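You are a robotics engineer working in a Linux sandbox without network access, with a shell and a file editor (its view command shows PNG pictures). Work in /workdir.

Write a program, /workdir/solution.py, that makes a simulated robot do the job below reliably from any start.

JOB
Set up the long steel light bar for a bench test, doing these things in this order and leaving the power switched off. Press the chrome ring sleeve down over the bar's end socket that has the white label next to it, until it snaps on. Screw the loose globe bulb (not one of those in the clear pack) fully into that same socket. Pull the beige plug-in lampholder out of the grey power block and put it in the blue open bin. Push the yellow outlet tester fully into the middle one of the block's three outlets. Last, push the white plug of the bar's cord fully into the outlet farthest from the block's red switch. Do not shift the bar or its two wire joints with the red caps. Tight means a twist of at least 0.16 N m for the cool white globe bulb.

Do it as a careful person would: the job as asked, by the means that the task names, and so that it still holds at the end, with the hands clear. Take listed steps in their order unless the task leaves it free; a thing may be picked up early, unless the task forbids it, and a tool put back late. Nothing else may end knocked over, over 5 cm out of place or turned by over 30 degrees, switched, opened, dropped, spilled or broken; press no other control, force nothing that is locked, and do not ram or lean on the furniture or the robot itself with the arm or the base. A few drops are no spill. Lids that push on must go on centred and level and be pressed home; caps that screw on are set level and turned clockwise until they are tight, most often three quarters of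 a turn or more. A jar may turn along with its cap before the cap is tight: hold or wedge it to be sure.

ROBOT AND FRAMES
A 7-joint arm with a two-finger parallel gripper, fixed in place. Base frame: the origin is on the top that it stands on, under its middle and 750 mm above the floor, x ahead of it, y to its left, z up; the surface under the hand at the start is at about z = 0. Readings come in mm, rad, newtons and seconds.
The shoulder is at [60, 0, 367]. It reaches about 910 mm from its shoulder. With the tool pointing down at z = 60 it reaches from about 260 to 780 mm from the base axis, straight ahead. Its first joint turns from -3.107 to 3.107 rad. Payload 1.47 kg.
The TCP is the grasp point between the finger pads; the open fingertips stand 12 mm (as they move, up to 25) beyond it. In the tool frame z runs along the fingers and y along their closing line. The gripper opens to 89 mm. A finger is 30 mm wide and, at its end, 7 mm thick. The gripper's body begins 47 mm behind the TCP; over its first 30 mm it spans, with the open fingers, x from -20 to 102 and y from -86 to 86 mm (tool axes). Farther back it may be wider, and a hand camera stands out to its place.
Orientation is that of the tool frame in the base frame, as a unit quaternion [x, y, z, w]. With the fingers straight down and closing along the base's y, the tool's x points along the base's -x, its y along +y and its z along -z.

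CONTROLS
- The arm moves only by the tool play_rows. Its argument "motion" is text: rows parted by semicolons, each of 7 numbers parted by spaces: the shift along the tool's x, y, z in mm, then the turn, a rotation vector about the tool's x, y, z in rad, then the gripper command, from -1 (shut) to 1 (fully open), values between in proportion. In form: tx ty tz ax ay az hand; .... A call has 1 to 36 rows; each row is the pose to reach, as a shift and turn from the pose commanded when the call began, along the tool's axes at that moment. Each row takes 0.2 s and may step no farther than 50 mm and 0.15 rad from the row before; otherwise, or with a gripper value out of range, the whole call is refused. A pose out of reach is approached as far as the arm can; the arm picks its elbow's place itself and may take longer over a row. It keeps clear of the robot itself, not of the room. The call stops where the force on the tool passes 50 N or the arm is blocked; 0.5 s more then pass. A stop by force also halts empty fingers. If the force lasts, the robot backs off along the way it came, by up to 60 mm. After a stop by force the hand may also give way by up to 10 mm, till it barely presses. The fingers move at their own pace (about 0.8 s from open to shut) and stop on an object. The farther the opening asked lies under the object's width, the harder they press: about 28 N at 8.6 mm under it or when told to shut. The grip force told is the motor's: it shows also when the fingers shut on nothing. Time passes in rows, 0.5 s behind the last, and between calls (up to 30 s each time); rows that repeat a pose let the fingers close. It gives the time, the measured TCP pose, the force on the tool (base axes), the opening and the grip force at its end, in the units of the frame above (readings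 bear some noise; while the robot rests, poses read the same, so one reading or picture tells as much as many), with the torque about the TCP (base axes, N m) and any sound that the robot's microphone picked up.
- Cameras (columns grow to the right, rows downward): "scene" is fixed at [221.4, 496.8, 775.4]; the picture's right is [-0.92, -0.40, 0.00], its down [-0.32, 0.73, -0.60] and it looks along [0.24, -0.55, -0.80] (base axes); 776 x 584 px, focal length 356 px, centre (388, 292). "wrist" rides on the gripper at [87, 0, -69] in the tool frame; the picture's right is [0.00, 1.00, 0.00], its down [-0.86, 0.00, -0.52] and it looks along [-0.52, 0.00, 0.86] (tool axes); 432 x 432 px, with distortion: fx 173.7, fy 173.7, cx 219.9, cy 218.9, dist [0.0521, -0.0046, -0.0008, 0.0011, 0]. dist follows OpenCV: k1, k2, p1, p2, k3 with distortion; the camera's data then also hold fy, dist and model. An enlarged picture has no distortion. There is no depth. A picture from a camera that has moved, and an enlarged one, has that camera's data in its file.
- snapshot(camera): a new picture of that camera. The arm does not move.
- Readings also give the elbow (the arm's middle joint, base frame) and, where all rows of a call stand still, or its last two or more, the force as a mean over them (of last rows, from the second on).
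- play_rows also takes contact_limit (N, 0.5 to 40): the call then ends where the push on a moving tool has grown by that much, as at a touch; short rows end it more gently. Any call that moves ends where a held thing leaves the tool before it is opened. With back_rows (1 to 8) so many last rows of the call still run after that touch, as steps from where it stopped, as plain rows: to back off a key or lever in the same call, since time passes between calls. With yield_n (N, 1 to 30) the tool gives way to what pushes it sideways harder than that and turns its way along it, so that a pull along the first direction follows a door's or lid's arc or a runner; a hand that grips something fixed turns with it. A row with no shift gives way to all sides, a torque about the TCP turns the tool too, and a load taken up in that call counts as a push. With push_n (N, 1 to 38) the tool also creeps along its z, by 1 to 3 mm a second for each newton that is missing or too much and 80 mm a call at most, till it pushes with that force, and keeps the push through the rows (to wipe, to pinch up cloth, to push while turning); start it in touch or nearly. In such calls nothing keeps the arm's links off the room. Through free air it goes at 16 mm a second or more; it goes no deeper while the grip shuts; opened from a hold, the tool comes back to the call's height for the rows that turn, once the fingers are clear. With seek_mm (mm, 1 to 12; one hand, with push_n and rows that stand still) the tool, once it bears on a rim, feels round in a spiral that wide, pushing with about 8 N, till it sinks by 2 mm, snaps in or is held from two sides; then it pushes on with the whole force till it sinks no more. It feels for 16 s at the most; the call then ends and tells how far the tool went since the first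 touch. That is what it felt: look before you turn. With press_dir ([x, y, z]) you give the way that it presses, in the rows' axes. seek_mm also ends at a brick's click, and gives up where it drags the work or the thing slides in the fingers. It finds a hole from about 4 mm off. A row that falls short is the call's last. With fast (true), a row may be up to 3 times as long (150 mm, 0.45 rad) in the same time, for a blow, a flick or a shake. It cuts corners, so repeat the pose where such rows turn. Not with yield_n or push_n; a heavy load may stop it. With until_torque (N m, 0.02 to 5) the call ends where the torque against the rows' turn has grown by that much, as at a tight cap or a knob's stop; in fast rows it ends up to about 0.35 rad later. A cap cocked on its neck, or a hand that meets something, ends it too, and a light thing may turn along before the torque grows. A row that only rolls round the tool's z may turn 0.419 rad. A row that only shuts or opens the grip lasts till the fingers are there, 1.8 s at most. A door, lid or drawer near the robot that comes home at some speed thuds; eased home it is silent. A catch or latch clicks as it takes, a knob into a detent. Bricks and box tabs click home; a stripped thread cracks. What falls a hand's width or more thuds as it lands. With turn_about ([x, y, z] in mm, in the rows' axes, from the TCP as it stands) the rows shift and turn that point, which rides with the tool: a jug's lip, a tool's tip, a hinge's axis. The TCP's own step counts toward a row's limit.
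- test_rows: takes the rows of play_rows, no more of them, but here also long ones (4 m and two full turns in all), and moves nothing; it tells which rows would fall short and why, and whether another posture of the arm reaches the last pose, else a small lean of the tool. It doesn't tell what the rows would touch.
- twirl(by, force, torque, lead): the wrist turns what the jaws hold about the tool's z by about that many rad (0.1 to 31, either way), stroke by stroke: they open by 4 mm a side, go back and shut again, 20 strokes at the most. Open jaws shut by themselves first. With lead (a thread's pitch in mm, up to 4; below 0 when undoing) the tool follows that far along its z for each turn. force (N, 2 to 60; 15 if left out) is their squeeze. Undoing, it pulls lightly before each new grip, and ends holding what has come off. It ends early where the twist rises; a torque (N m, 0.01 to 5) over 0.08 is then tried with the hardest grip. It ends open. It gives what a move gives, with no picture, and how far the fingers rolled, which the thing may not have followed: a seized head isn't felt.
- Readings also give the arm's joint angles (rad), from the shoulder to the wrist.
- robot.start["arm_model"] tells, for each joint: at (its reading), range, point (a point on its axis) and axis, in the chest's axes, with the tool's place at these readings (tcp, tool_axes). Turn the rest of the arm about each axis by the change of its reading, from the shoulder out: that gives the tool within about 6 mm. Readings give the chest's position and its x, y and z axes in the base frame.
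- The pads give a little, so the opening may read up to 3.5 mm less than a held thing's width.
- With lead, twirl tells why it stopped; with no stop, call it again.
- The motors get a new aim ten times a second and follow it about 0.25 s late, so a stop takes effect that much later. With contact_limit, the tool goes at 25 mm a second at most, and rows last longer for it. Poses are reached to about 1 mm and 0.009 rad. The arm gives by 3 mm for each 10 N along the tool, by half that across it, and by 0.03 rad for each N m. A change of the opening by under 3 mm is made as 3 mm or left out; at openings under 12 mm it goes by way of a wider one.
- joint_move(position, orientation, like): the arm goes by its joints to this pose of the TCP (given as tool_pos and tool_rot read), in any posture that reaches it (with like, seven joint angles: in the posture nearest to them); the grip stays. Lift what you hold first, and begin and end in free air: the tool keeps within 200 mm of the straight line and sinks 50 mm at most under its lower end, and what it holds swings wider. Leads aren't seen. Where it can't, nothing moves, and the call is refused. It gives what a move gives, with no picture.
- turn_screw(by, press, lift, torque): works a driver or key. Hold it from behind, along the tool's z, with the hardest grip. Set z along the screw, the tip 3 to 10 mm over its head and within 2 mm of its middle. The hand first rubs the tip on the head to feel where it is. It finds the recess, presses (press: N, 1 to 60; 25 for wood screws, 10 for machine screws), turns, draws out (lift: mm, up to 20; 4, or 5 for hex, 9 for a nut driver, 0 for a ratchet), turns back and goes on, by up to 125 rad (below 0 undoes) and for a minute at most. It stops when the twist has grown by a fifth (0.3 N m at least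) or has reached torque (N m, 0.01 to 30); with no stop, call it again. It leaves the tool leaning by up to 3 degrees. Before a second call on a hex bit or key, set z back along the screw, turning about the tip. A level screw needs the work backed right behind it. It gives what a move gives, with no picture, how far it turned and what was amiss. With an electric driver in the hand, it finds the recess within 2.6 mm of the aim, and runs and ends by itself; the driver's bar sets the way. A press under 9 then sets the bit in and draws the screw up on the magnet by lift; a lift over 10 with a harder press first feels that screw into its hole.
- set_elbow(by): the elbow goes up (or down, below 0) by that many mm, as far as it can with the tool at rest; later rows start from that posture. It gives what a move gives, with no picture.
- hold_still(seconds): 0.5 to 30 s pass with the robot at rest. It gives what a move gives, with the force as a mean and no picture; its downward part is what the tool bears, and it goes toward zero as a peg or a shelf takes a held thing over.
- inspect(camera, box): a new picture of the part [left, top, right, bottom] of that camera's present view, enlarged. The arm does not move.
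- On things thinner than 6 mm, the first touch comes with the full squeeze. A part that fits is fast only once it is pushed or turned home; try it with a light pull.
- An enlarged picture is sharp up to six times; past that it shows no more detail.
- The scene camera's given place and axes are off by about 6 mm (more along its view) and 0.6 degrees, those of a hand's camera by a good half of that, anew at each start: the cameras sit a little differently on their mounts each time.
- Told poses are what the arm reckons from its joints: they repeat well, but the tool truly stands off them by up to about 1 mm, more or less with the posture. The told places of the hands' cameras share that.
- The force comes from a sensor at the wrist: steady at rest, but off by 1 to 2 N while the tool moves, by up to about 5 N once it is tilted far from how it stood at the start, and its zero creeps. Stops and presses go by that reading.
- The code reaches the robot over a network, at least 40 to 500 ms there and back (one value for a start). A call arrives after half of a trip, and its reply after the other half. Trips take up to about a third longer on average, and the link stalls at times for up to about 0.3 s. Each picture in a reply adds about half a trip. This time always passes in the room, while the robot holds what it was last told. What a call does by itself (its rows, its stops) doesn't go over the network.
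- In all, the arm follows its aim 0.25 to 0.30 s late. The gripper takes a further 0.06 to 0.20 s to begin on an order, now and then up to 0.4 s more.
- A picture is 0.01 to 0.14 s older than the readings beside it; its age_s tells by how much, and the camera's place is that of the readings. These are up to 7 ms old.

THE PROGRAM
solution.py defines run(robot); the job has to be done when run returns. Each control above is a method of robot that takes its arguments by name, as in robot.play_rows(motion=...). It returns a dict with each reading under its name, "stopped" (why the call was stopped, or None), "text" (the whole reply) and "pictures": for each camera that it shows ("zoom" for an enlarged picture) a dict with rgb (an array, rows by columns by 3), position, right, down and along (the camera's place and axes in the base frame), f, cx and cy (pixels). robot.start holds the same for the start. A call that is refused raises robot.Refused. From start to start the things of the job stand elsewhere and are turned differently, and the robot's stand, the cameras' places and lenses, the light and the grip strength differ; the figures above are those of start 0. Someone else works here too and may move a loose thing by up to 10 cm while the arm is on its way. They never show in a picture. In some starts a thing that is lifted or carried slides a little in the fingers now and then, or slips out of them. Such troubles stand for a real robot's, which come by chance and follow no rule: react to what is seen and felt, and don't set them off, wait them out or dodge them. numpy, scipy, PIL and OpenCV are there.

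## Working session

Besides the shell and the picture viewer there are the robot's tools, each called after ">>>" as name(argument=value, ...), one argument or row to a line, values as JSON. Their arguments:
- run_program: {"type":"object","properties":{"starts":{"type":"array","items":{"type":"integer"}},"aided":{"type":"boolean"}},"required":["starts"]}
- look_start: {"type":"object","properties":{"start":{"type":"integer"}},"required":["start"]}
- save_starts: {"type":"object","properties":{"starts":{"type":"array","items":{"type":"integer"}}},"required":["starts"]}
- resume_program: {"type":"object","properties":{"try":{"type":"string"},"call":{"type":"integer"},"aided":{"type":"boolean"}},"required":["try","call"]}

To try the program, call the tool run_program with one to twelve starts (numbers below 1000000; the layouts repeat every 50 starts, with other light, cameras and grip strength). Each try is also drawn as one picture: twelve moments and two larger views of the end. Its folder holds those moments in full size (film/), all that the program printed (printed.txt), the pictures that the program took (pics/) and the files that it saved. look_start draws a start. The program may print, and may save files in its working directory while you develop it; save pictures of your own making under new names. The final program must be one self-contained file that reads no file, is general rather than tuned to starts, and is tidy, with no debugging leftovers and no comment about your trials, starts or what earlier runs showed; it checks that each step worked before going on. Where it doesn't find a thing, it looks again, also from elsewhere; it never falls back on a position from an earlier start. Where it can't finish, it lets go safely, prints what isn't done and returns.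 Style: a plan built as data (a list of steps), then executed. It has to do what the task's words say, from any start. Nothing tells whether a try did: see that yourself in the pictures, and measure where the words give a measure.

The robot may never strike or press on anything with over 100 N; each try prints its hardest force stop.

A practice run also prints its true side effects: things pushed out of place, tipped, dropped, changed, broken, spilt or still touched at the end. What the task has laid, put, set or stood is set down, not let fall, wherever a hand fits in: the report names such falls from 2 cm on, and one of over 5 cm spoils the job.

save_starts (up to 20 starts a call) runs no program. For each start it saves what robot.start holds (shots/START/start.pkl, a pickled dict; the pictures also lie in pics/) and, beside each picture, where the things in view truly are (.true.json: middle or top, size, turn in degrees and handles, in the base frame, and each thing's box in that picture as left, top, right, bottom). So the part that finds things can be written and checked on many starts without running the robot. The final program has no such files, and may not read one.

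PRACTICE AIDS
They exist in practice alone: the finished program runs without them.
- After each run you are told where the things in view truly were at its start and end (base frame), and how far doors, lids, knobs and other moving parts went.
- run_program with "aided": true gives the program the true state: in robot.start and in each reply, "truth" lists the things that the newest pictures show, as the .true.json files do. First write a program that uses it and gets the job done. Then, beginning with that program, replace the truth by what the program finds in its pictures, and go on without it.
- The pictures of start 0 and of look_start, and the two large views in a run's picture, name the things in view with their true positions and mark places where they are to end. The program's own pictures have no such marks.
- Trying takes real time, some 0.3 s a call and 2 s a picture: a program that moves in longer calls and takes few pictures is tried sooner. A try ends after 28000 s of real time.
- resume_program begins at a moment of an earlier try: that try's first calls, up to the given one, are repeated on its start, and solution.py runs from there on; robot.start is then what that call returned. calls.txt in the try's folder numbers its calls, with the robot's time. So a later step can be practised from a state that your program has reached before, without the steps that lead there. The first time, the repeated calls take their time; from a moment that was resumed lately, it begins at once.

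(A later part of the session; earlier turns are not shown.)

>>> run_program(
  starts=[1,2,3,4,5,6,7,8],
  aided=true,
)

```text
start 1: the program ran to its end; ended at 724 s after 447 calls; force stops 0; side effects: none; picture: runs/058_start1/film.png
truly, at the start (base frame, mm): fourth lampholder middle [279.0, 203.0, 17.0], turned to 0.0 degrees (shut -2.0, open 2.0); plug-in lampholder middle [240.0, -295.0, 53.0], turned -90.0 degrees; parts bin top [466.0, -394.0, 4.0], turned 175.0 degrees; outlet tester middle [328.0, -91.0, 14.0], turned -107.0 degrees; middle bench outlet middle [240.0, -245.0, 31.0], turned -90.0 degrees; extension cord plug middle [71.0, 320.0, 8.0], turned -91.0 degrees; left bench outlet middle [240.0, -195.0, 31.0], turned -90.0 degrees; cool white globe bulb middle [440.0, 50.0, 50.0], turned -90.0 degrees; packed mirror middle [623.0, 357.0, 280.0], turned -90.0 degrees; parts dish middle [590.0, -205.0, 21.0], turned -90.0 degrees; mounting crossbar middle [375.0, 209.0, 1.0], turned -111.0 degrees
truly, at the end (base frame, mm): plug-in lampholder middle [466.0, -396.0, 33.0], turned -35.0 degrees; parts bin top [466.0, -394.0, 4.0], turned 175.0 degrees; outlet tester middle [236.0, -245.0, 59.0], turned -90.0 degrees; middle bench outlet middle [240.0, -245.0, 31.0], turned -90.0 degrees; extension cord plug middle [239.0, -195.0, 49.0], turned -90.0 degrees; left bench outlet middle [240.0, -195.0, 31.0], turned -90.0 degrees; cool white globe bulb middle [269.0, 205.0, 66.0], turned -85.0 degrees; battery cap middle [324.0, -177.0, 10.0], turned 99.0 degrees; chrome socket sleeve middle [269.0, 205.0, 33.0], turned -91.0 degrees; mounting crossbar middle [375.0, 209.0, 1.0], turned -111.0 degrees; voltage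 pen middle [335.0, -250.0, 9.0], turned 99.0 degrees; extension cord middle [173.0, 173.0, 20.0]; insulation offcut middle [572.0, -220.0, 16.0], turned 108.0 degrees; insulation offcut middle [606.0, -188.0, 16.0], turned 108.0 degrees; parts dish middle [590.0, -205.0, 21.0], turned -90.0 degrees; insulation offcut middle [602.0, -215.0, 16.0], turned 108.0 degrees
truly, parts that move: fourth lampholder turns from -2 (shut) to 2 (open) degrees: 0 at the start, -0.2 to 0 on the way, -0.1 at the end; voltage pen button slides from 0 (shut) to 2 (open) mm: -0 at the start, -0 to -0 on the way, -0 at the end; power block switch turns from -12 (shut) to 12 (open) degrees: -12 at the start, -12 to -12 on the way, -12 at the end; dimmer knob turns from -135 (shut) to 135 (open) degrees: 135 at the start, 135 to 135 on the way, 135 at the end; test button slides from 0 (shut) to 3 (open) mm: -0 at the start, -0 to -0 on the way, -0 at the end; reset button slides from 0 (shut) to 3 (open) mm: -0 at the start, -0 to -0 on the way, -0 at the end; third lampholder turns from -2 (shut) to 2 (open) degrees: 0 at the start, 0 to 0 on the way, -0 at the end; glass cleaner trigger turns from 0 (shut) to 20 (open) degrees: -0 at the start, -0 to -0 on the way, -0 at the end
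The job is done.

start 2: the program ran to its end; ended at 637 s after 429 calls; force stops 0; side effects: cord plug is still touched; picture: runs/058_start2/film.png
truly, at the start (base frame, mm): fourth lampholder middle [279.0, 603.0, 17.0], turned to 0.0 degrees (shut -2.0, open 2.0); plug-in lampholder middle [240.0, 105.0, 53.0], turned -90.0 degrees; parts bin top [423.0, 158.0, 4.0], turned 178.0 degrees; outlet tester middle [329.0, 309.0, 14.0], turned -107.0 degrees; middle bench outlet middle [240.0, 155.0, 31.0], turned -90.0 degrees; extension cord plug middle [71.0, 720.0, 8.0], turned -91.0 degrees; left bench outlet middle [240.0, 205.0, 31.0], turned -90.0 degrees; battery cap middle [325.0, 223.0, 10.0], turned 99.0 degrees; voltage pen middle [335.0, 150.0, 9.0], turned 99.0 degrees; reset button middle [230.0, 66.0, 42.0], slid to -0.0 (shut 0.0, open 3.0); parts bin middle [423.0, 158.0, 38.0], turned 178.0 degrees; cool white globe bulb middle [440.0, 450.0, 50.0], turned -90.0 degrees; power block switch middle [240.0, 8.0, 44.0], turned to -12.0 degrees (shut -12.0, open 12.0)
truly, at the end (base frame, mm): fourth lampholder middle [282.0, 603.0, 17.0], turned to -0.2 degrees (shut -2.0, open 2.0); plug-in lampholder middle [410.0, 171.0, 22.0], turned -108.0 degrees; parts bin top [423.0, 158.0, 4.0], turned 178.0 degrees; outlet tester middle [237.0, 155.0, 59.0], turned -90.0 degrees; extension cord plug middle [416.0, 454.0, 109.0], turned -66.0 degrees; mounting crossbar middle [375.0, 609.0, 1.0], turned -111.0 degrees; cool white globe bulb middle [282.0, 603.0, 66.0], turned -83.0 degrees; chrome socket sleeve middle [282.0, 603.0, 33.0], turned -69.0 degrees; parts bin middle [423.0, 158.0, 38.0], turned 178.0 degrees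; voltage pen middle [335.0, 150.0, 9.0], turned 99.0 degrees; insulation offcut middle [606.0, 212.0, 16.0], turned 108.0 degrees; extension cord middle [163.0, 650.0, 17.0]; parts dish middle [590.0, 195.0, 21.0], turned -90.0 degrees; split cord end middle [188.0, 689.0, 2.0], turned -102.0 degrees; third lampholder middle [266.0, 747.0, 17.0], turned to 0.0 degrees (shut -2.0, open 2.0); black lead middle [252.0, 762.0, 34.0]
truly, parts that move: fourth lampholder turns from -2 (shut) to 2 (open) degrees: 0 at the start, -0.2 to 0 on the way, -0.2 at the end; reset button slides from 0 (shut) to 3 (open) mm: -0 at the start, -0 to -0 on the way, -0 at the end; power block switch turns from -12 (shut) to 12 (open) degrees: -12 at the start, -12 to -12 on the way, -12 at the end; dimmer knob turns from -135 (shut) to 135 (open) degrees: 135 at the start, 135 to 135 on the way, 135 at the end; test button slides from 0 (shut) to 3 (open) mm: -0 at the start, -0 to -0 on the way, -0 at the end; glass cleaner trigger turns from 0 (shut) to 20 (open) degrees: -0 at the start, -0 to -0 on the way, -0 at the end; voltage pen button slides from 0 (shut) to 2 (open) mm: -0 at the start, -0 to -0 on the way, -0 at the end; third lampholder turns from -2 (shut) to 2 (open) degrees: 0 at the start, 0 to 0 on the way, 0 at the end
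While trying to push the plug into the outlet farthest from the switch: there is no way to reach it.
While trying to push the plug into the outlet farthest from the switch: there is no way to reach it.
While trying to push the plug into the outlet farthest from the switch: there is no way to reach it.
While trying to push the plug into the outlet farthest from the switch: there is no way to reach it.
While trying to push the plug into the outlet farthest from the switch: there is no way to reach it.
While trying to push the plug into the outlet farthest from the switch: there is no way to reach it.
While trying to push the plug into the outlet farthest from the switch: there is no way to reach it.
While trying to push the plug into the outlet farthest from the switch: there is no way to reach it.
Not done: push the plug into the outlet farthest from the switch; take the hand away

start 3: the program ran to its end; ended at 667 s after 379 calls; force stops 0; side effects: none; picture: runs/058_start3/film.png
truly, at the start (base frame, mm): fourth lampholder middle [279.0, 203.0, 17.0], turned to 0.0 degrees (shut -2.0, open 2.0); plug-in lampholder middle [240.0, -295.0, 53.0], turned -90.0 degrees; parts bin top [472.0, -422.0, 4.0], turned 176.0 degrees; outlet tester middle [328.0, -91.0, 14.0], turned -107.0 degrees; middle bench outlet middle [240.0, -245.0, 31.0], turned -90.0 degrees; extension cord plug middle [71.0, 320.0, 8.0], turned -91.0 degrees; left bench outlet middle [240.0, -195.0, 31.0], turned -90.0 degrees; test button middle [250.0, -334.0, 42.0], slid to -0.0 (shut 0.0, open 3.0); power block switch middle [240.0, -392.0, 44.0], turned to -12.0 degrees (shut -12.0, open 12.0); reset button middle [230.0, -334.0, 42.0], slid to -0.0 (shut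 0.0, open 3.0); dimmer knob middle [240.0, -463.0, 47.0], turned to 135.0 degrees (shut -135.0, open 135.0); parts bin middle [472.0, -422.0, 38.0], turned 176.0 degrees; voltage pen middle [335.0, -250.0, 9.0], turned 99.0 degrees; cross screwdriver middle [345.0, -475.0, 15.0], turned -84.0 degrees; battery cap middle [324.0, -177.0, 10.0], turned 99.0 degrees; pliers middle [183.0, -499.0, 8.0], turned 88.0 degrees
truly, at the end (base frame, mm): fourth lampholder middle [280.0, 205.0, 17.0], turned to -0.1 degrees (shut -2.0, open 2.0); plug-in lampholder middle [471.0, -427.0, 33.0], turned -30.0 degrees; parts bin top [472.0, -422.0, 4.0], turned 176.0 degrees; outlet tester middle [237.0, -245.0, 60.0], turned -90.0 degrees; middle bench outlet middle [240.0, -245.0, 31.0], turned -90.0 degrees; extension cord plug middle [387.0, 302.0, 8.0], turned -1.0 degrees; left bench outlet middle [240.0, -195.0, 31.0], turned -90.0 degrees; first lampholder middle [234.0, 638.0, 17.0], turned to 0.0 degrees (shut -2.0, open 2.0); globe bulb middle [259.0, 741.0, 41.0], turned 88.0 degrees; blister pack lid middle [259.0, 771.0, 62.0], turned -2.0 degrees; second lampholder middle [249.0, 494.0, 17.0], turned to 0.0 degrees (shut -2.0, open 2.0); bulb blister pack middle [259.0, 771.0, 21.0], turned -2.0 degrees; wire nut middle [177.0, 417.0, 7.0], turned -125.0 degrees; green ground screw middle [242.0, 444.0, 3.0], turned -84.0 degrees; black wire splice middle [186.0, 411.0, 7.0], turned -125.0 degrees; wire nut middle [169.0, 395.0, 7.0], turned -150.0 degrees
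truly, parts that move: fourth lampholder turns from -2 (shut) to 2 (open) degrees: 0 at the start, -0.1 to 0 on the way, -0.1 at the end; test button slides from 0 (shut) to 3 (open) mm: -0 at the start, -0 to -0 on the way, -0 at the end; power block switch turns from -12 (shut) to 12 (open) degrees: -12 at the start, -12 to -12 on the way, -12 at the end; reset button slides from 0 (shut) to 3 (open) mm: -0 at the start, -0 to -0 on the way, -0 at the end; dimmer knob turns from -135 (shut) to 135 (open) degrees: 135 at the start, 135 to 135 on the way, 135 at the end; third lampholder turns from -2 (shut) to 2 (open) degrees: 0 at the start, 0 to 0 on the way, 0 at the end; glass cleaner trigger turns from 0 (shut) to 20 (open) degrees: -0 at the start, -0 to -0 on the way, -0 at the end; voltage pen button slides from 0 (shut) to 2 (open) mm: -0 at the start, -0 to -0 on the way, -0 at the end
While trying to push the tester into the middle outlet: the tester slipped out of the fingers.
While trying to push the plug into the outlet farthest from the switch: the plug is not to be found.
While trying to push the plug into the outlet farthest from the switch: the plug is not to be found.
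While trying to push the plug into the outlet farthest from the switch: the plug is not to be found.
While trying to push the plug into the outlet farthest from the switch: the plug is not to be found.
While trying to push the plug into the outlet farthest from the switch: the plug is not to be found.
While trying to push the plug into the outlet farthest from the switch: the plug is not to be found.
While trying to push the plug into the outlet farthest from the switch: the plug is not to be found.
While trying to push the plug into the outlet farthest from the switch: the plug is not to be found.
Not done: push the plug into the outlet farthest from the switch; take the hand away

start 4: the program ran to its end; ended at 914 s after 457 calls; force stops 0; side effects: none; picture: runs/058_start4/film.png
truly, at the start (base frame, mm): fourth lampholder middle [279.0, 603.0, 17.0], turned to 0.0 degrees (shut -2.0, open 2.0); plug-in lampholder middle [240.0, 105.0, 53.0], turned -90.0 degrees; parts bin top [461.0, -30.0, 4.0], turned -8.0 degrees; outlet tester middle [328.0, 309.0, 14.0], turned -107.0 degrees; middle bench outlet middle [240.0, 155.0, 31.0], turned -90.0 degrees; extension cord plug middle [71.0, 720.0, 8.0], turned -91.0 degrees; left bench outlet middle [240.0, 205.0, 31.0], turned -90.0 degrees; battery cap middle [325.0, 223.0, 10.0], turned 99.0 degrees; reset button middle [230.0, 66.0, 42.0], slid to -0.0 (shut 0.0, open 3.0); test button middle [250.0, 66.0, 42.0], slid to -0.0 (shut 0.0, open 3.0); voltage pen middle [335.0, 150.0, 9.0], turned 99.0 degrees
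truly, at the end (base frame, mm): fourth lampholder middle [280.0, 602.0, 17.0], turned to -0.2 degrees (shut -2.0, open 2.0); plug-in lampholder middle [466.0, -24.0, 22.0], turned -98.0 degrees; parts bin top [458.0, -30.0, 4.0], turned -12.0 degrees; outlet tester middle [237.0, 155.0, 60.0], turned -90.0 degrees; middle bench outlet middle [240.0, 155.0, 31.0], turned -90.0 degrees; extension cord plug middle [240.0, 205.0, 49.0], turned -90.0 degrees; left bench outlet middle [240.0, 205.0, 31.0], turned -90.0 degrees; parts bin middle [458.0, -30.0, 38.0], turned -12.0 degrees; power block switch middle [240.0, 8.0, 44.0], turned to -12.0 degrees (shut -12.0, open 12.0); cross screwdriver middle [345.0, -75.0, 15.0], turned -84.0 degrees; test button middle [250.0, 66.0, 42.0], slid to -0.0 (shut 0.0, open 3.0); dimmer knob middle [240.0, -63.0, 47.0], turned to 135.0 degrees (shut -135.0, open 135.0); reset button middle [230.0, 66.0, 42.0], slid to -0.0 (shut 0.0, open 3.0); voltage pen middle [335.0, 150.0, 9.0], turned 99.0 degrees; cardboard bulb tray middle [605.0, -65.0, 14.0], turned -90.0 degrees; glass cleaner trigger middle [564.0, -324.0, 275.0], turned to -0.0 degrees (shut 0.0, open 20.0)
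truly, parts that move: fourth lampholder turns from -2 (shut) to 2 (open) degrees: 0 at the start, -0.2 to 0 on the way, -0.2 at the end; reset button slides from 0 (shut) to 3 (open) mm: -0 at the start, -0 to -0 on the way, -0 at the end; test button slides from 0 (shut) to 3 (open) mm: -0 at the start, -0 to -0 on the way, -0 at the end; power block switch turns from -12 (shut) to 12 (open) degrees: -12 at the start, -12 to -12 on the way, -12 at the end; dimmer knob turns from -135 (shut) to 135 (open) degrees: 135 at the start, 135 to 135 on the way, 135 at the end; glass cleaner trigger turns from 0 (shut) to 20 (open) degrees: -0 at the start, -0 to -0 on the way, -0 at the end; voltage pen button slides from 0 (shut) to 2 (open) mm: -0 at the start, -0 to -0 on the way, -0 at the end; third lampholder turns from -2 (shut) to 2 (open) degrees: 0 at the start, 0 to 0 on the way, -0 at the end
Looking again: the fingers met something on the way to the tester.
While trying to push the tester into the middle outlet: the tester did not find the slots.
The job is done.

start 5: the program ran to its end; ended at 953 s after 666 calls; force stops 4, the hardest at 63 N; side effects: none; picture: runs/058_start5/film.png
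truly, at the start (base frame, mm): fourth lampholder middle [279.0, 203.0, 17.0], turned to 0.0 degrees (shut -2.0, open 2.0); plug-in lampholder middle [240.0, -295.0, 53.0], turned -90.0 degrees; parts bin top [466.0, -406.0, 4.0], turned -8.0 degrees; outlet tester middle [328.0, -91.0, 14.0], turned -107.0 degrees; middle bench outlet middle [240.0, -245.0, 31.0], turned -90.0 degrees; extension cord plug middle [71.0, 320.0, 8.0], turned -91.0 degrees; left bench outlet middle [240.0, -195.0, 31.0], turned -90.0 degrees; voltage pen middle [335.0, -250.0, 9.0], turned 99.0 degrees; test button middle [250.0, -334.0, 42.0], slid to -0.0 (shut 0.0, open 3.0); parts bin middle [466.0, -406.0, 38.0], turned -8.0 degrees; reset button middle [230.0, -334.0, 42.0], slid to -0.0 (shut 0.0, open 3.0); battery cap middle [324.0, -177.0, 10.0], turned 99.0 degrees; power block switch middle [240.0, -392.0, 44.0], turned to -12.0 degrees (shut -12.0, open 12.0); parts dish middle [590.0, -205.0, 21.0], turned -90.0 degrees; cross screwdriver middle [345.0, -475.0, 15.0], turned -84.0 degrees; dimmer knob middle [240.0, -463.0, 47.0], turned to 135.0 degrees (shut -135.0, open 135.0)
truly, at the end (base frame, mm): fourth lampholder middle [281.0, 203.0, 17.0], turned to -0.2 degrees (shut -2.0, open 2.0); plug-in lampholder middle [467.0, -409.0, 33.0], turned -38.0 degrees; outlet tester middle [232.0, -245.0, 75.0], turned -91.0 degrees; middle bench outlet middle [240.0, -245.0, 31.0], turned -90.0 degrees; extension cord plug middle [71.0, 320.0, 8.0], turned -91.0 degrees; left bench outlet middle [240.0, -195.0, 31.0], turned -90.0 degrees; reset button middle [230.0, -334.0, 42.0], slid to -0.0 (shut 0.0, open 3.0); test button middle [250.0, -334.0, 42.0], slid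 to -0.0 (shut 0.0, open 3.0); power block switch middle [240.0, -392.0, 44.0], turned to -12.0 degrees (shut -12.0, open 12.0); voltage pen button middle [356.0, -257.0, 20.0], slid to -0.0 (shut 0.0, open 2.0); voltage pen middle [351.0, -243.0, 9.0], turned -177.0 degrees; battery cap middle [328.0, -173.0, 10.0], turned 147.0 degrees; dimmer knob middle [240.0, -463.0, 47.0], turned to 135.0 degrees (shut -135.0, open 135.0); cross screwdriver middle [345.0, -475.0, 15.0], turned -84.0 degrees; parts bin middle [466.0, -406.0, 38.0], turned -8.0 degrees; pliers middle [183.0, -499.0, 8.0], turned 88.0 degrees
truly, parts that move: fourth lampholder turns from -2 (shut) to 2 (open) degrees: 0 at the start, -0.2 to 0 on the way, -0.2 at the end; test button slides from 0 (shut) to 3 (open) mm: -0 at the start, -0 to -0 on the way, -0 at the end; reset button slides from 0 (shut) to 3 (open) mm: -0 at the start, -0 to -0 on the way, -0 at the end; power block switch turns from -12 (shut) to 12 (open) degrees: -12 at the start, -12 to -12 on the way, -12 at the end; dimmer knob turns from -135 (shut) to 135 (open) degrees: 135 at the start, 135 to 135 on the way, 135 at the end; third lampholder turns from -2 (shut) to 2 (open) degrees: 0 at the start, 0 to 0 on the way, -0 at the end; desk lamp shade turns from 0 (shut) to 30 (open) degrees: -0 at the start, -0 to -0 on the way, -0 at the end; voltage pen button slides from 0 (shut) to 2 (open) mm: -0 at the start, -0 to -0 on the way, -0 at the end
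Looking again: the tester is no longer where it was.
While trying to push the tester into the middle outlet: the tester did not snap in.
While trying to push the tester into the middle outlet: the arm fell short of a pose.
While clearing up: the tester slipped out of the fingers.
While trying to push the tester into the middle outlet: the arm fell short of a pose.
While trying to push the tester into the middle outlet: the arm fell short of a pose.
While trying to push the tester into the middle outlet: there is no way to reach it.
While trying to push the tester into the middle outlet: the tester did not snap in.
While trying to push the tester into the middle outlet: the tester did not snap in.
While trying to push the tester into the middle outlet: the tester did not snap in.
Not done: push the tester into the middle outlet; bring the plug across the bar; pay out slack cord; push the plug into the outlet farthest from the switch; take the hand away

start 6: the program ran to its end; ended at 680 s after 469 calls; force stops 0; side effects: none; picture: runs/058_start6/film.png
truly, at the start (base frame, mm): fourth lampholder middle [279.0, 253.0, 17.0], turned to 0.0 degrees (shut -2.0, open 2.0); plug-in lampholder middle [240.0, -245.0, 53.0], turned -90.0 degrees; parts bin top [471.0, -337.0, 4.0], turned 179.0 degrees; outlet tester middle [328.0, -41.0, 14.0], turned -107.0 degrees; middle bench outlet middle [240.0, -195.0, 31.0], turned -90.0 degrees; extension cord plug middle [71.0, 370.0, 8.0], turned -91.0 degrees; left bench outlet middle [240.0, -145.0, 31.0], turned -90.0 degrees; voltage pen button middle [338.0, -214.0, 20.0], slid to -0.0 (shut 0.0, open 2.0); battery cap middle [325.0, -127.0, 10.0], turned 99.0 degrees; parts dish middle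 [590.0, -155.0, 21.0], turned -90.0 degrees; voltage pen middle [335.0, -200.0, 9.0], turned 99.0 degrees; cool white globe bulb middle [440.0, 100.0, 50.0], turned -90.0 degrees; parts bin middle [471.0, -337.0, 38.0], turned 179.0 degrees; test button middle [250.0, -284.0, 42.0], slid to -0.0 (shut 0.0, open 3.0); power block switch middle [240.0, -342.0, 44.0], turned to -12.0 degrees (shut -12.0, open 12.0); cross screwdriver middle [345.0, -425.0, 15.0], turned -84.0 degrees
truly, at the end (base frame, mm): fourth lampholder middle [279.0, 254.0, 17.0], turned to -0.1 degrees (shut -2.0, open 2.0); plug-in lampholder middle [471.0, -340.0, 33.0], turned -32.0 degrees; parts bin top [471.0, -337.0, 4.0], turned 179.0 degrees; outlet tester middle [237.0, -195.0, 60.0], turned -90.0 degrees; middle bench outlet middle [240.0, -195.0, 31.0], turned -90.0 degrees; extension cord plug middle [239.0, -145.0, 49.0], turned -90.0 degrees; left bench outlet middle [240.0, -145.0, 31.0], turned -90.0 degrees; battery cap middle [325.0, -127.0, 10.0], turned 99.0 degrees; voltage pen middle [335.0, -200.0, 9.0], turned 99.0 degrees; cool white globe bulb middle [279.0, 254.0, 66.0], turned -83.0 degrees; insulation offcut middle [606.0, -138.0, 16.0], turned 108.0 degrees; parts dish middle [590.0, -155.0, 21.0], turned -90.0 degrees; chrome socket sleeve middle [279.0, 254.0, 33.0], turned -85.0 degrees; insulation offcut middle [602.0, -165.0, 16.0], turned 108.0 degrees; mounting crossbar middle [375.0, 259.0, 1.0], turned -111.0 degrees; test button middle [250.0, -284.0, 42.0], slid to -0.0 (shut 0.0, open 3.0)
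truly, parts that move: fourth lampholder turns from -2 (shut) to 2 (open) degrees: 0 at the start, -0.1 to 0 on the way, -0.1 at the end; voltage pen button slides from 0 (shut) to 2 (open) mm: -0 at the start, -0 to -0 on the way, -0 at the end; test button slides from 0 (shut) to 3 (open) mm: -0 at the start, -0 to -0 on the way, -0 at the end; power block switch turns from -12 (shut) to 12 (open) degrees: -12 at the start, -12 to -12 on the way, -12 at the end; dimmer knob turns from -135 (shut) to 135 (open) degrees: 135 at the start, 135 to 135 on the way, 135 at the end; reset button slides from 0 (shut) to 3 (open) mm: -0 at the start, -0 to -0 on the way, -0 at the end; third lampholder turns from -2 (shut) to 2 (open) degrees: 0 at the start, 0 to 0 on the way, 0 at the end; desk lamp shade turns from 0 (shut) to 30 (open) degrees: -0 at the start, -0 to -0 on the way, -0 at the end
Looking again: the fingers did not shut on the tester.
The job is done.

start 7: the program ran to its end; ended at 675 s after 438 calls; force stops 1, the hardest at 50 N; side effects: none; picture: runs/058_start7/film.png
truly, at the start (base frame, mm): fourth lampholder middle [279.0, 153.0, 17.0], turned to 0.0 degrees (shut -2.0, open 2.0); plug-in lampholder middle [240.0, -345.0, 53.0], turned -90.0 degrees; parts bin top [463.0, -437.0, 4.0], turned 163.0 degrees; outlet tester middle [328.0, -141.0, 14.0], turned -107.0 degrees; middle bench outlet middle [240.0, -295.0, 31.0], turned -90.0 degrees; extension cord plug middle [71.0, 270.0, 8.0], turned -91.0 degrees; left bench outlet middle [240.0, -245.0, 31.0], turned -90.0 degrees; battery cap middle [324.0, -227.0, 10.0], turned 99.0 degrees; voltage pen middle [335.0, -300.0, 9.0], turned 99.0 degrees; test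 button middle [250.0, -384.0, 42.0], slid to -0.0 (shut 0.0, open 3.0); reset button middle [230.0, -384.0, 42.0], slid to -0.0 (shut 0.0, open 3.0); parts dish middle [590.0, -255.0, 21.0], turned -90.0 degrees; parts bin middle [463.0, -437.0, 38.0], turned 163.0 degrees; cool white globe bulb middle [440.0, 0.0, 50.0], turned -90.0 degrees; power block switch middle [240.0, -442.0, 44.0], turned to -12.0 degrees (shut -12.0, open 12.0); cross screwdriver middle [345.0, -525.0, 15.0], turned -84.0 degrees
truly, at the end (base frame, mm): fourth lampholder middle [280.0, 154.0, 17.0], turned to -0.2 degrees (shut -2.0, open 2.0); plug-in lampholder middle [462.0, -439.0, 33.0], turned -47.0 degrees; outlet tester middle [237.0, -295.0, 60.0], turned -90.0 degrees; middle bench outlet middle [240.0, -295.0, 31.0], turned -90.0 degrees; extension cord plug middle [71.0, 270.0, 8.0], turned -91.0 degrees; left bench outlet middle [240.0, -245.0, 31.0], turned -90.0 degrees; neutral cord tail middle [181.0, 285.0, 3.0]; white wire splice middle [173.0, 335.0, 7.0], turned -152.0 degrees; wire nut middle [168.0, 344.0, 7.0], turned -152.0 degrees; extension cord middle [169.0, 202.0, 5.0]; split cord end middle [188.0, 238.0, 2.0], turned -90.0 degrees; live cord tail middle [197.0, 301.0, 3.0]; wire nut middle [179.0, 368.0, 7.0], turned -127.0 degrees; black wire splice middle [187.0, 362.0, 7.0], turned -127.0 degrees; white lead middle [244.0, 317.0, 30.0]; black lead middle [251.0, 313.0, 34.0]
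truly, parts that move: fourth lampholder turns from -2 (shut) to 2 (open) degrees: 0 at the start, -0.2 to 0 on the way, -0.2 at the end; test button slides from 0 (shut) to 3 (open) mm: -0 at the start, -0 to -0 on the way, -0 at the end; reset button slides from 0 (shut) to 3 (open) mm: -0 at the start, -0 to -0 on the way, -0 at the end; power block switch turns from -12 (shut) to 12 (open) degrees: -12 at the start, -12 to -12 on the way, -12 at the end; dimmer knob turns from -135 (shut) to 135 (open) degrees: 135 at the start, 135 to 135 on the way, 135 at the end; third lampholder turns from -2 (shut) to 2 (open) degrees: 0 at the start, 0 to 0 on the way, -0 at the end; desk lamp shade turns from 0 (shut) to 30 (open) degrees: -0 at the start, -0 to -0 on the way, -0 at the end; voltage pen button slides from 0 (shut) to 2 (open) mm: -0 at the start, -0 to -0 on the way, -0 at the end
While trying to press the sleeve onto the labelled socket: the sleeve did not snap on.
While trying to press the sleeve onto the labelled socket: the sleeve did not snap on.
Looking again: the tester is no longer where it was.
While trying to bring the plug across the bar: there is no way to reach it.
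While trying to bring the plug across the bar: there is no way to reach it.
While trying to bring the plug across the bar: there is no way to reach it.
While trying to bring the plug across the bar: there is no way to reach it.
While trying to bring the plug across the bar: there is no way to reach it.
Not done: bring the plug across the bar; pay out slack cord; push the plug into the outlet farthest from the switch; take the hand away

start 8: the program ran to its end; ended at 1306 s after 879 calls; force stops 0; side effects: none; picture: runs/058_start8/film.png
truly, at the start (base frame, mm): fourth lampholder middle [279.0, 253.0, 17.0], turned to 0.0 degrees (shut -2.0, open 2.0); plug-in lampholder middle [240.0, -245.0, 53.0], turned -90.0 degrees; parts bin top [449.0, -215.0, 4.0], turned 179.0 degrees; outlet tester middle [328.0, -41.0, 14.0], turned -107.0 degrees; middle bench outlet middle [240.0, -195.0, 31.0], turned -90.0 degrees; extension cord plug middle [71.0, 370.0, 8.0], turned -91.0 degrees; left bench outlet middle [240.0, -145.0, 31.0], turned -90.0 degrees; cool white globe bulb middle [440.0, 100.0, 50.0], turned -90.0 degrees; battery cap middle [325.0, -127.0, 10.0], turned 99.0 degrees; parts dish middle [590.0, -155.0, 21.0], turned -90.0 degrees; parts bin middle [449.0, -215.0, 38.0], turned 179.0 degrees; mounting crossbar middle [375.0, 259.0, 1.0], turned -111.0 degrees; voltage pen middle [335.0, -200.0, 9.0], turned 99.0 degrees; voltage pen button middle [338.0, -214.0, 20.0], slid to -0.0 (shut 0.0, open 2.0); chrome socket sleeve middle [448.0, 327.0, 11.0], turned -90.0 degrees; packed mirror middle [623.0, 407.0, 280.0], turned -90.0 degrees
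truly, at the end (base frame, mm): fourth lampholder middle [280.0, 253.0, 17.0], turned to -0.2 degrees (shut -2.0, open 2.0); plug-in lampholder middle [450.0, -217.0, 33.0], turned -31.0 degrees; parts bin top [449.0, -215.0, 4.0], turned 179.0 degrees; outlet tester middle [237.0, -195.0, 59.0], turned -90.0 degrees; middle bench outlet middle [240.0, -195.0, 31.0], turned -90.0 degrees; extension cord plug middle [240.0, -145.0, 49.0], turned -89.0 degrees; left bench outlet middle [240.0, -145.0, 31.0], turned -90.0 degrees; battery cap middle [325.0, -127.0, 10.0], turned 99.0 degrees; voltage pen middle [335.0, -200.0, 9.0], turned 99.0 degrees; parts bin middle [449.0, -215.0, 38.0], turned 179.0 degrees; cool white globe bulb middle [280.0, 253.0, 66.0], turned -82.0 degrees; insulation offcut middle [606.0, -138.0, 16.0], turned 108.0 degrees; parts dish middle [590.0, -155.0, 21.0], turned -90.0 degrees; chrome socket sleeve middle [280.0, 253.0, 33.0], turned -79.0 degrees; insulation offcut middle [602.0, -165.0, 16.0], turned 108.0 degrees; mounting crossbar middle [375.0, 259.0, 1.0], turned -111.0 degrees
truly, parts that move: fourth lampholder turns from -2 (shut) to 2 (open) degrees: 0 at the start, -0.2 to 0 on the way, -0.2 at the end; voltage pen button slides from 0 (shut) to 2 (open) mm: -0 at the start, -0 to -0 on the way, -0 at the end; power block switch turns from -12 (shut) to 12 (open) degrees: -12 at the start, -12 to -12 on the way, -12 at the end; dimmer knob turns from -135 (shut) to 135 (open) degrees: 135 at the start, 135 to 135 on the way, 135 at the end; test button slides from 0 (shut) to 3 (open) mm: -0 at the start, -0 to -0 on the way, -0 at the end; reset button slides from 0 (shut) to 3 (open) mm: -0 at the start, -0 to -0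 on the way, -0 at the end; third lampholder turns from -2 (shut) to 2 (open) degrees: 0 at the start, 0 to 0 on the way, -0 at the end; glass cleaner trigger turns from 0 (shut) to 20 (open) degrees: -0 at the start, -0 to -0 on the way, -0 at the end
While trying to press the sleeve onto the labelled socket: the sleeve did not snap on.
Looking again: the tester is no longer where it was.
While trying to push the tester into the middle outlet: the tester slipped out of the fingers.
While trying to push the tester into the middle outlet: the tester slipped out of the fingers.
Looking again: the tester is no longer where it was.
Looking again: the tester is no longer where it was.
Looking again: the tester is no longer where it was.
Looking again: the tester is no longer where it was.
Looking again: the tester is no longer where it was.
Looking again: the tester is no longer where it was.
Looking again: the tester is no longer where it was.
While trying to push the tester into the middle outlet: the tester could not be taken in the right hold.
The job is done.
```

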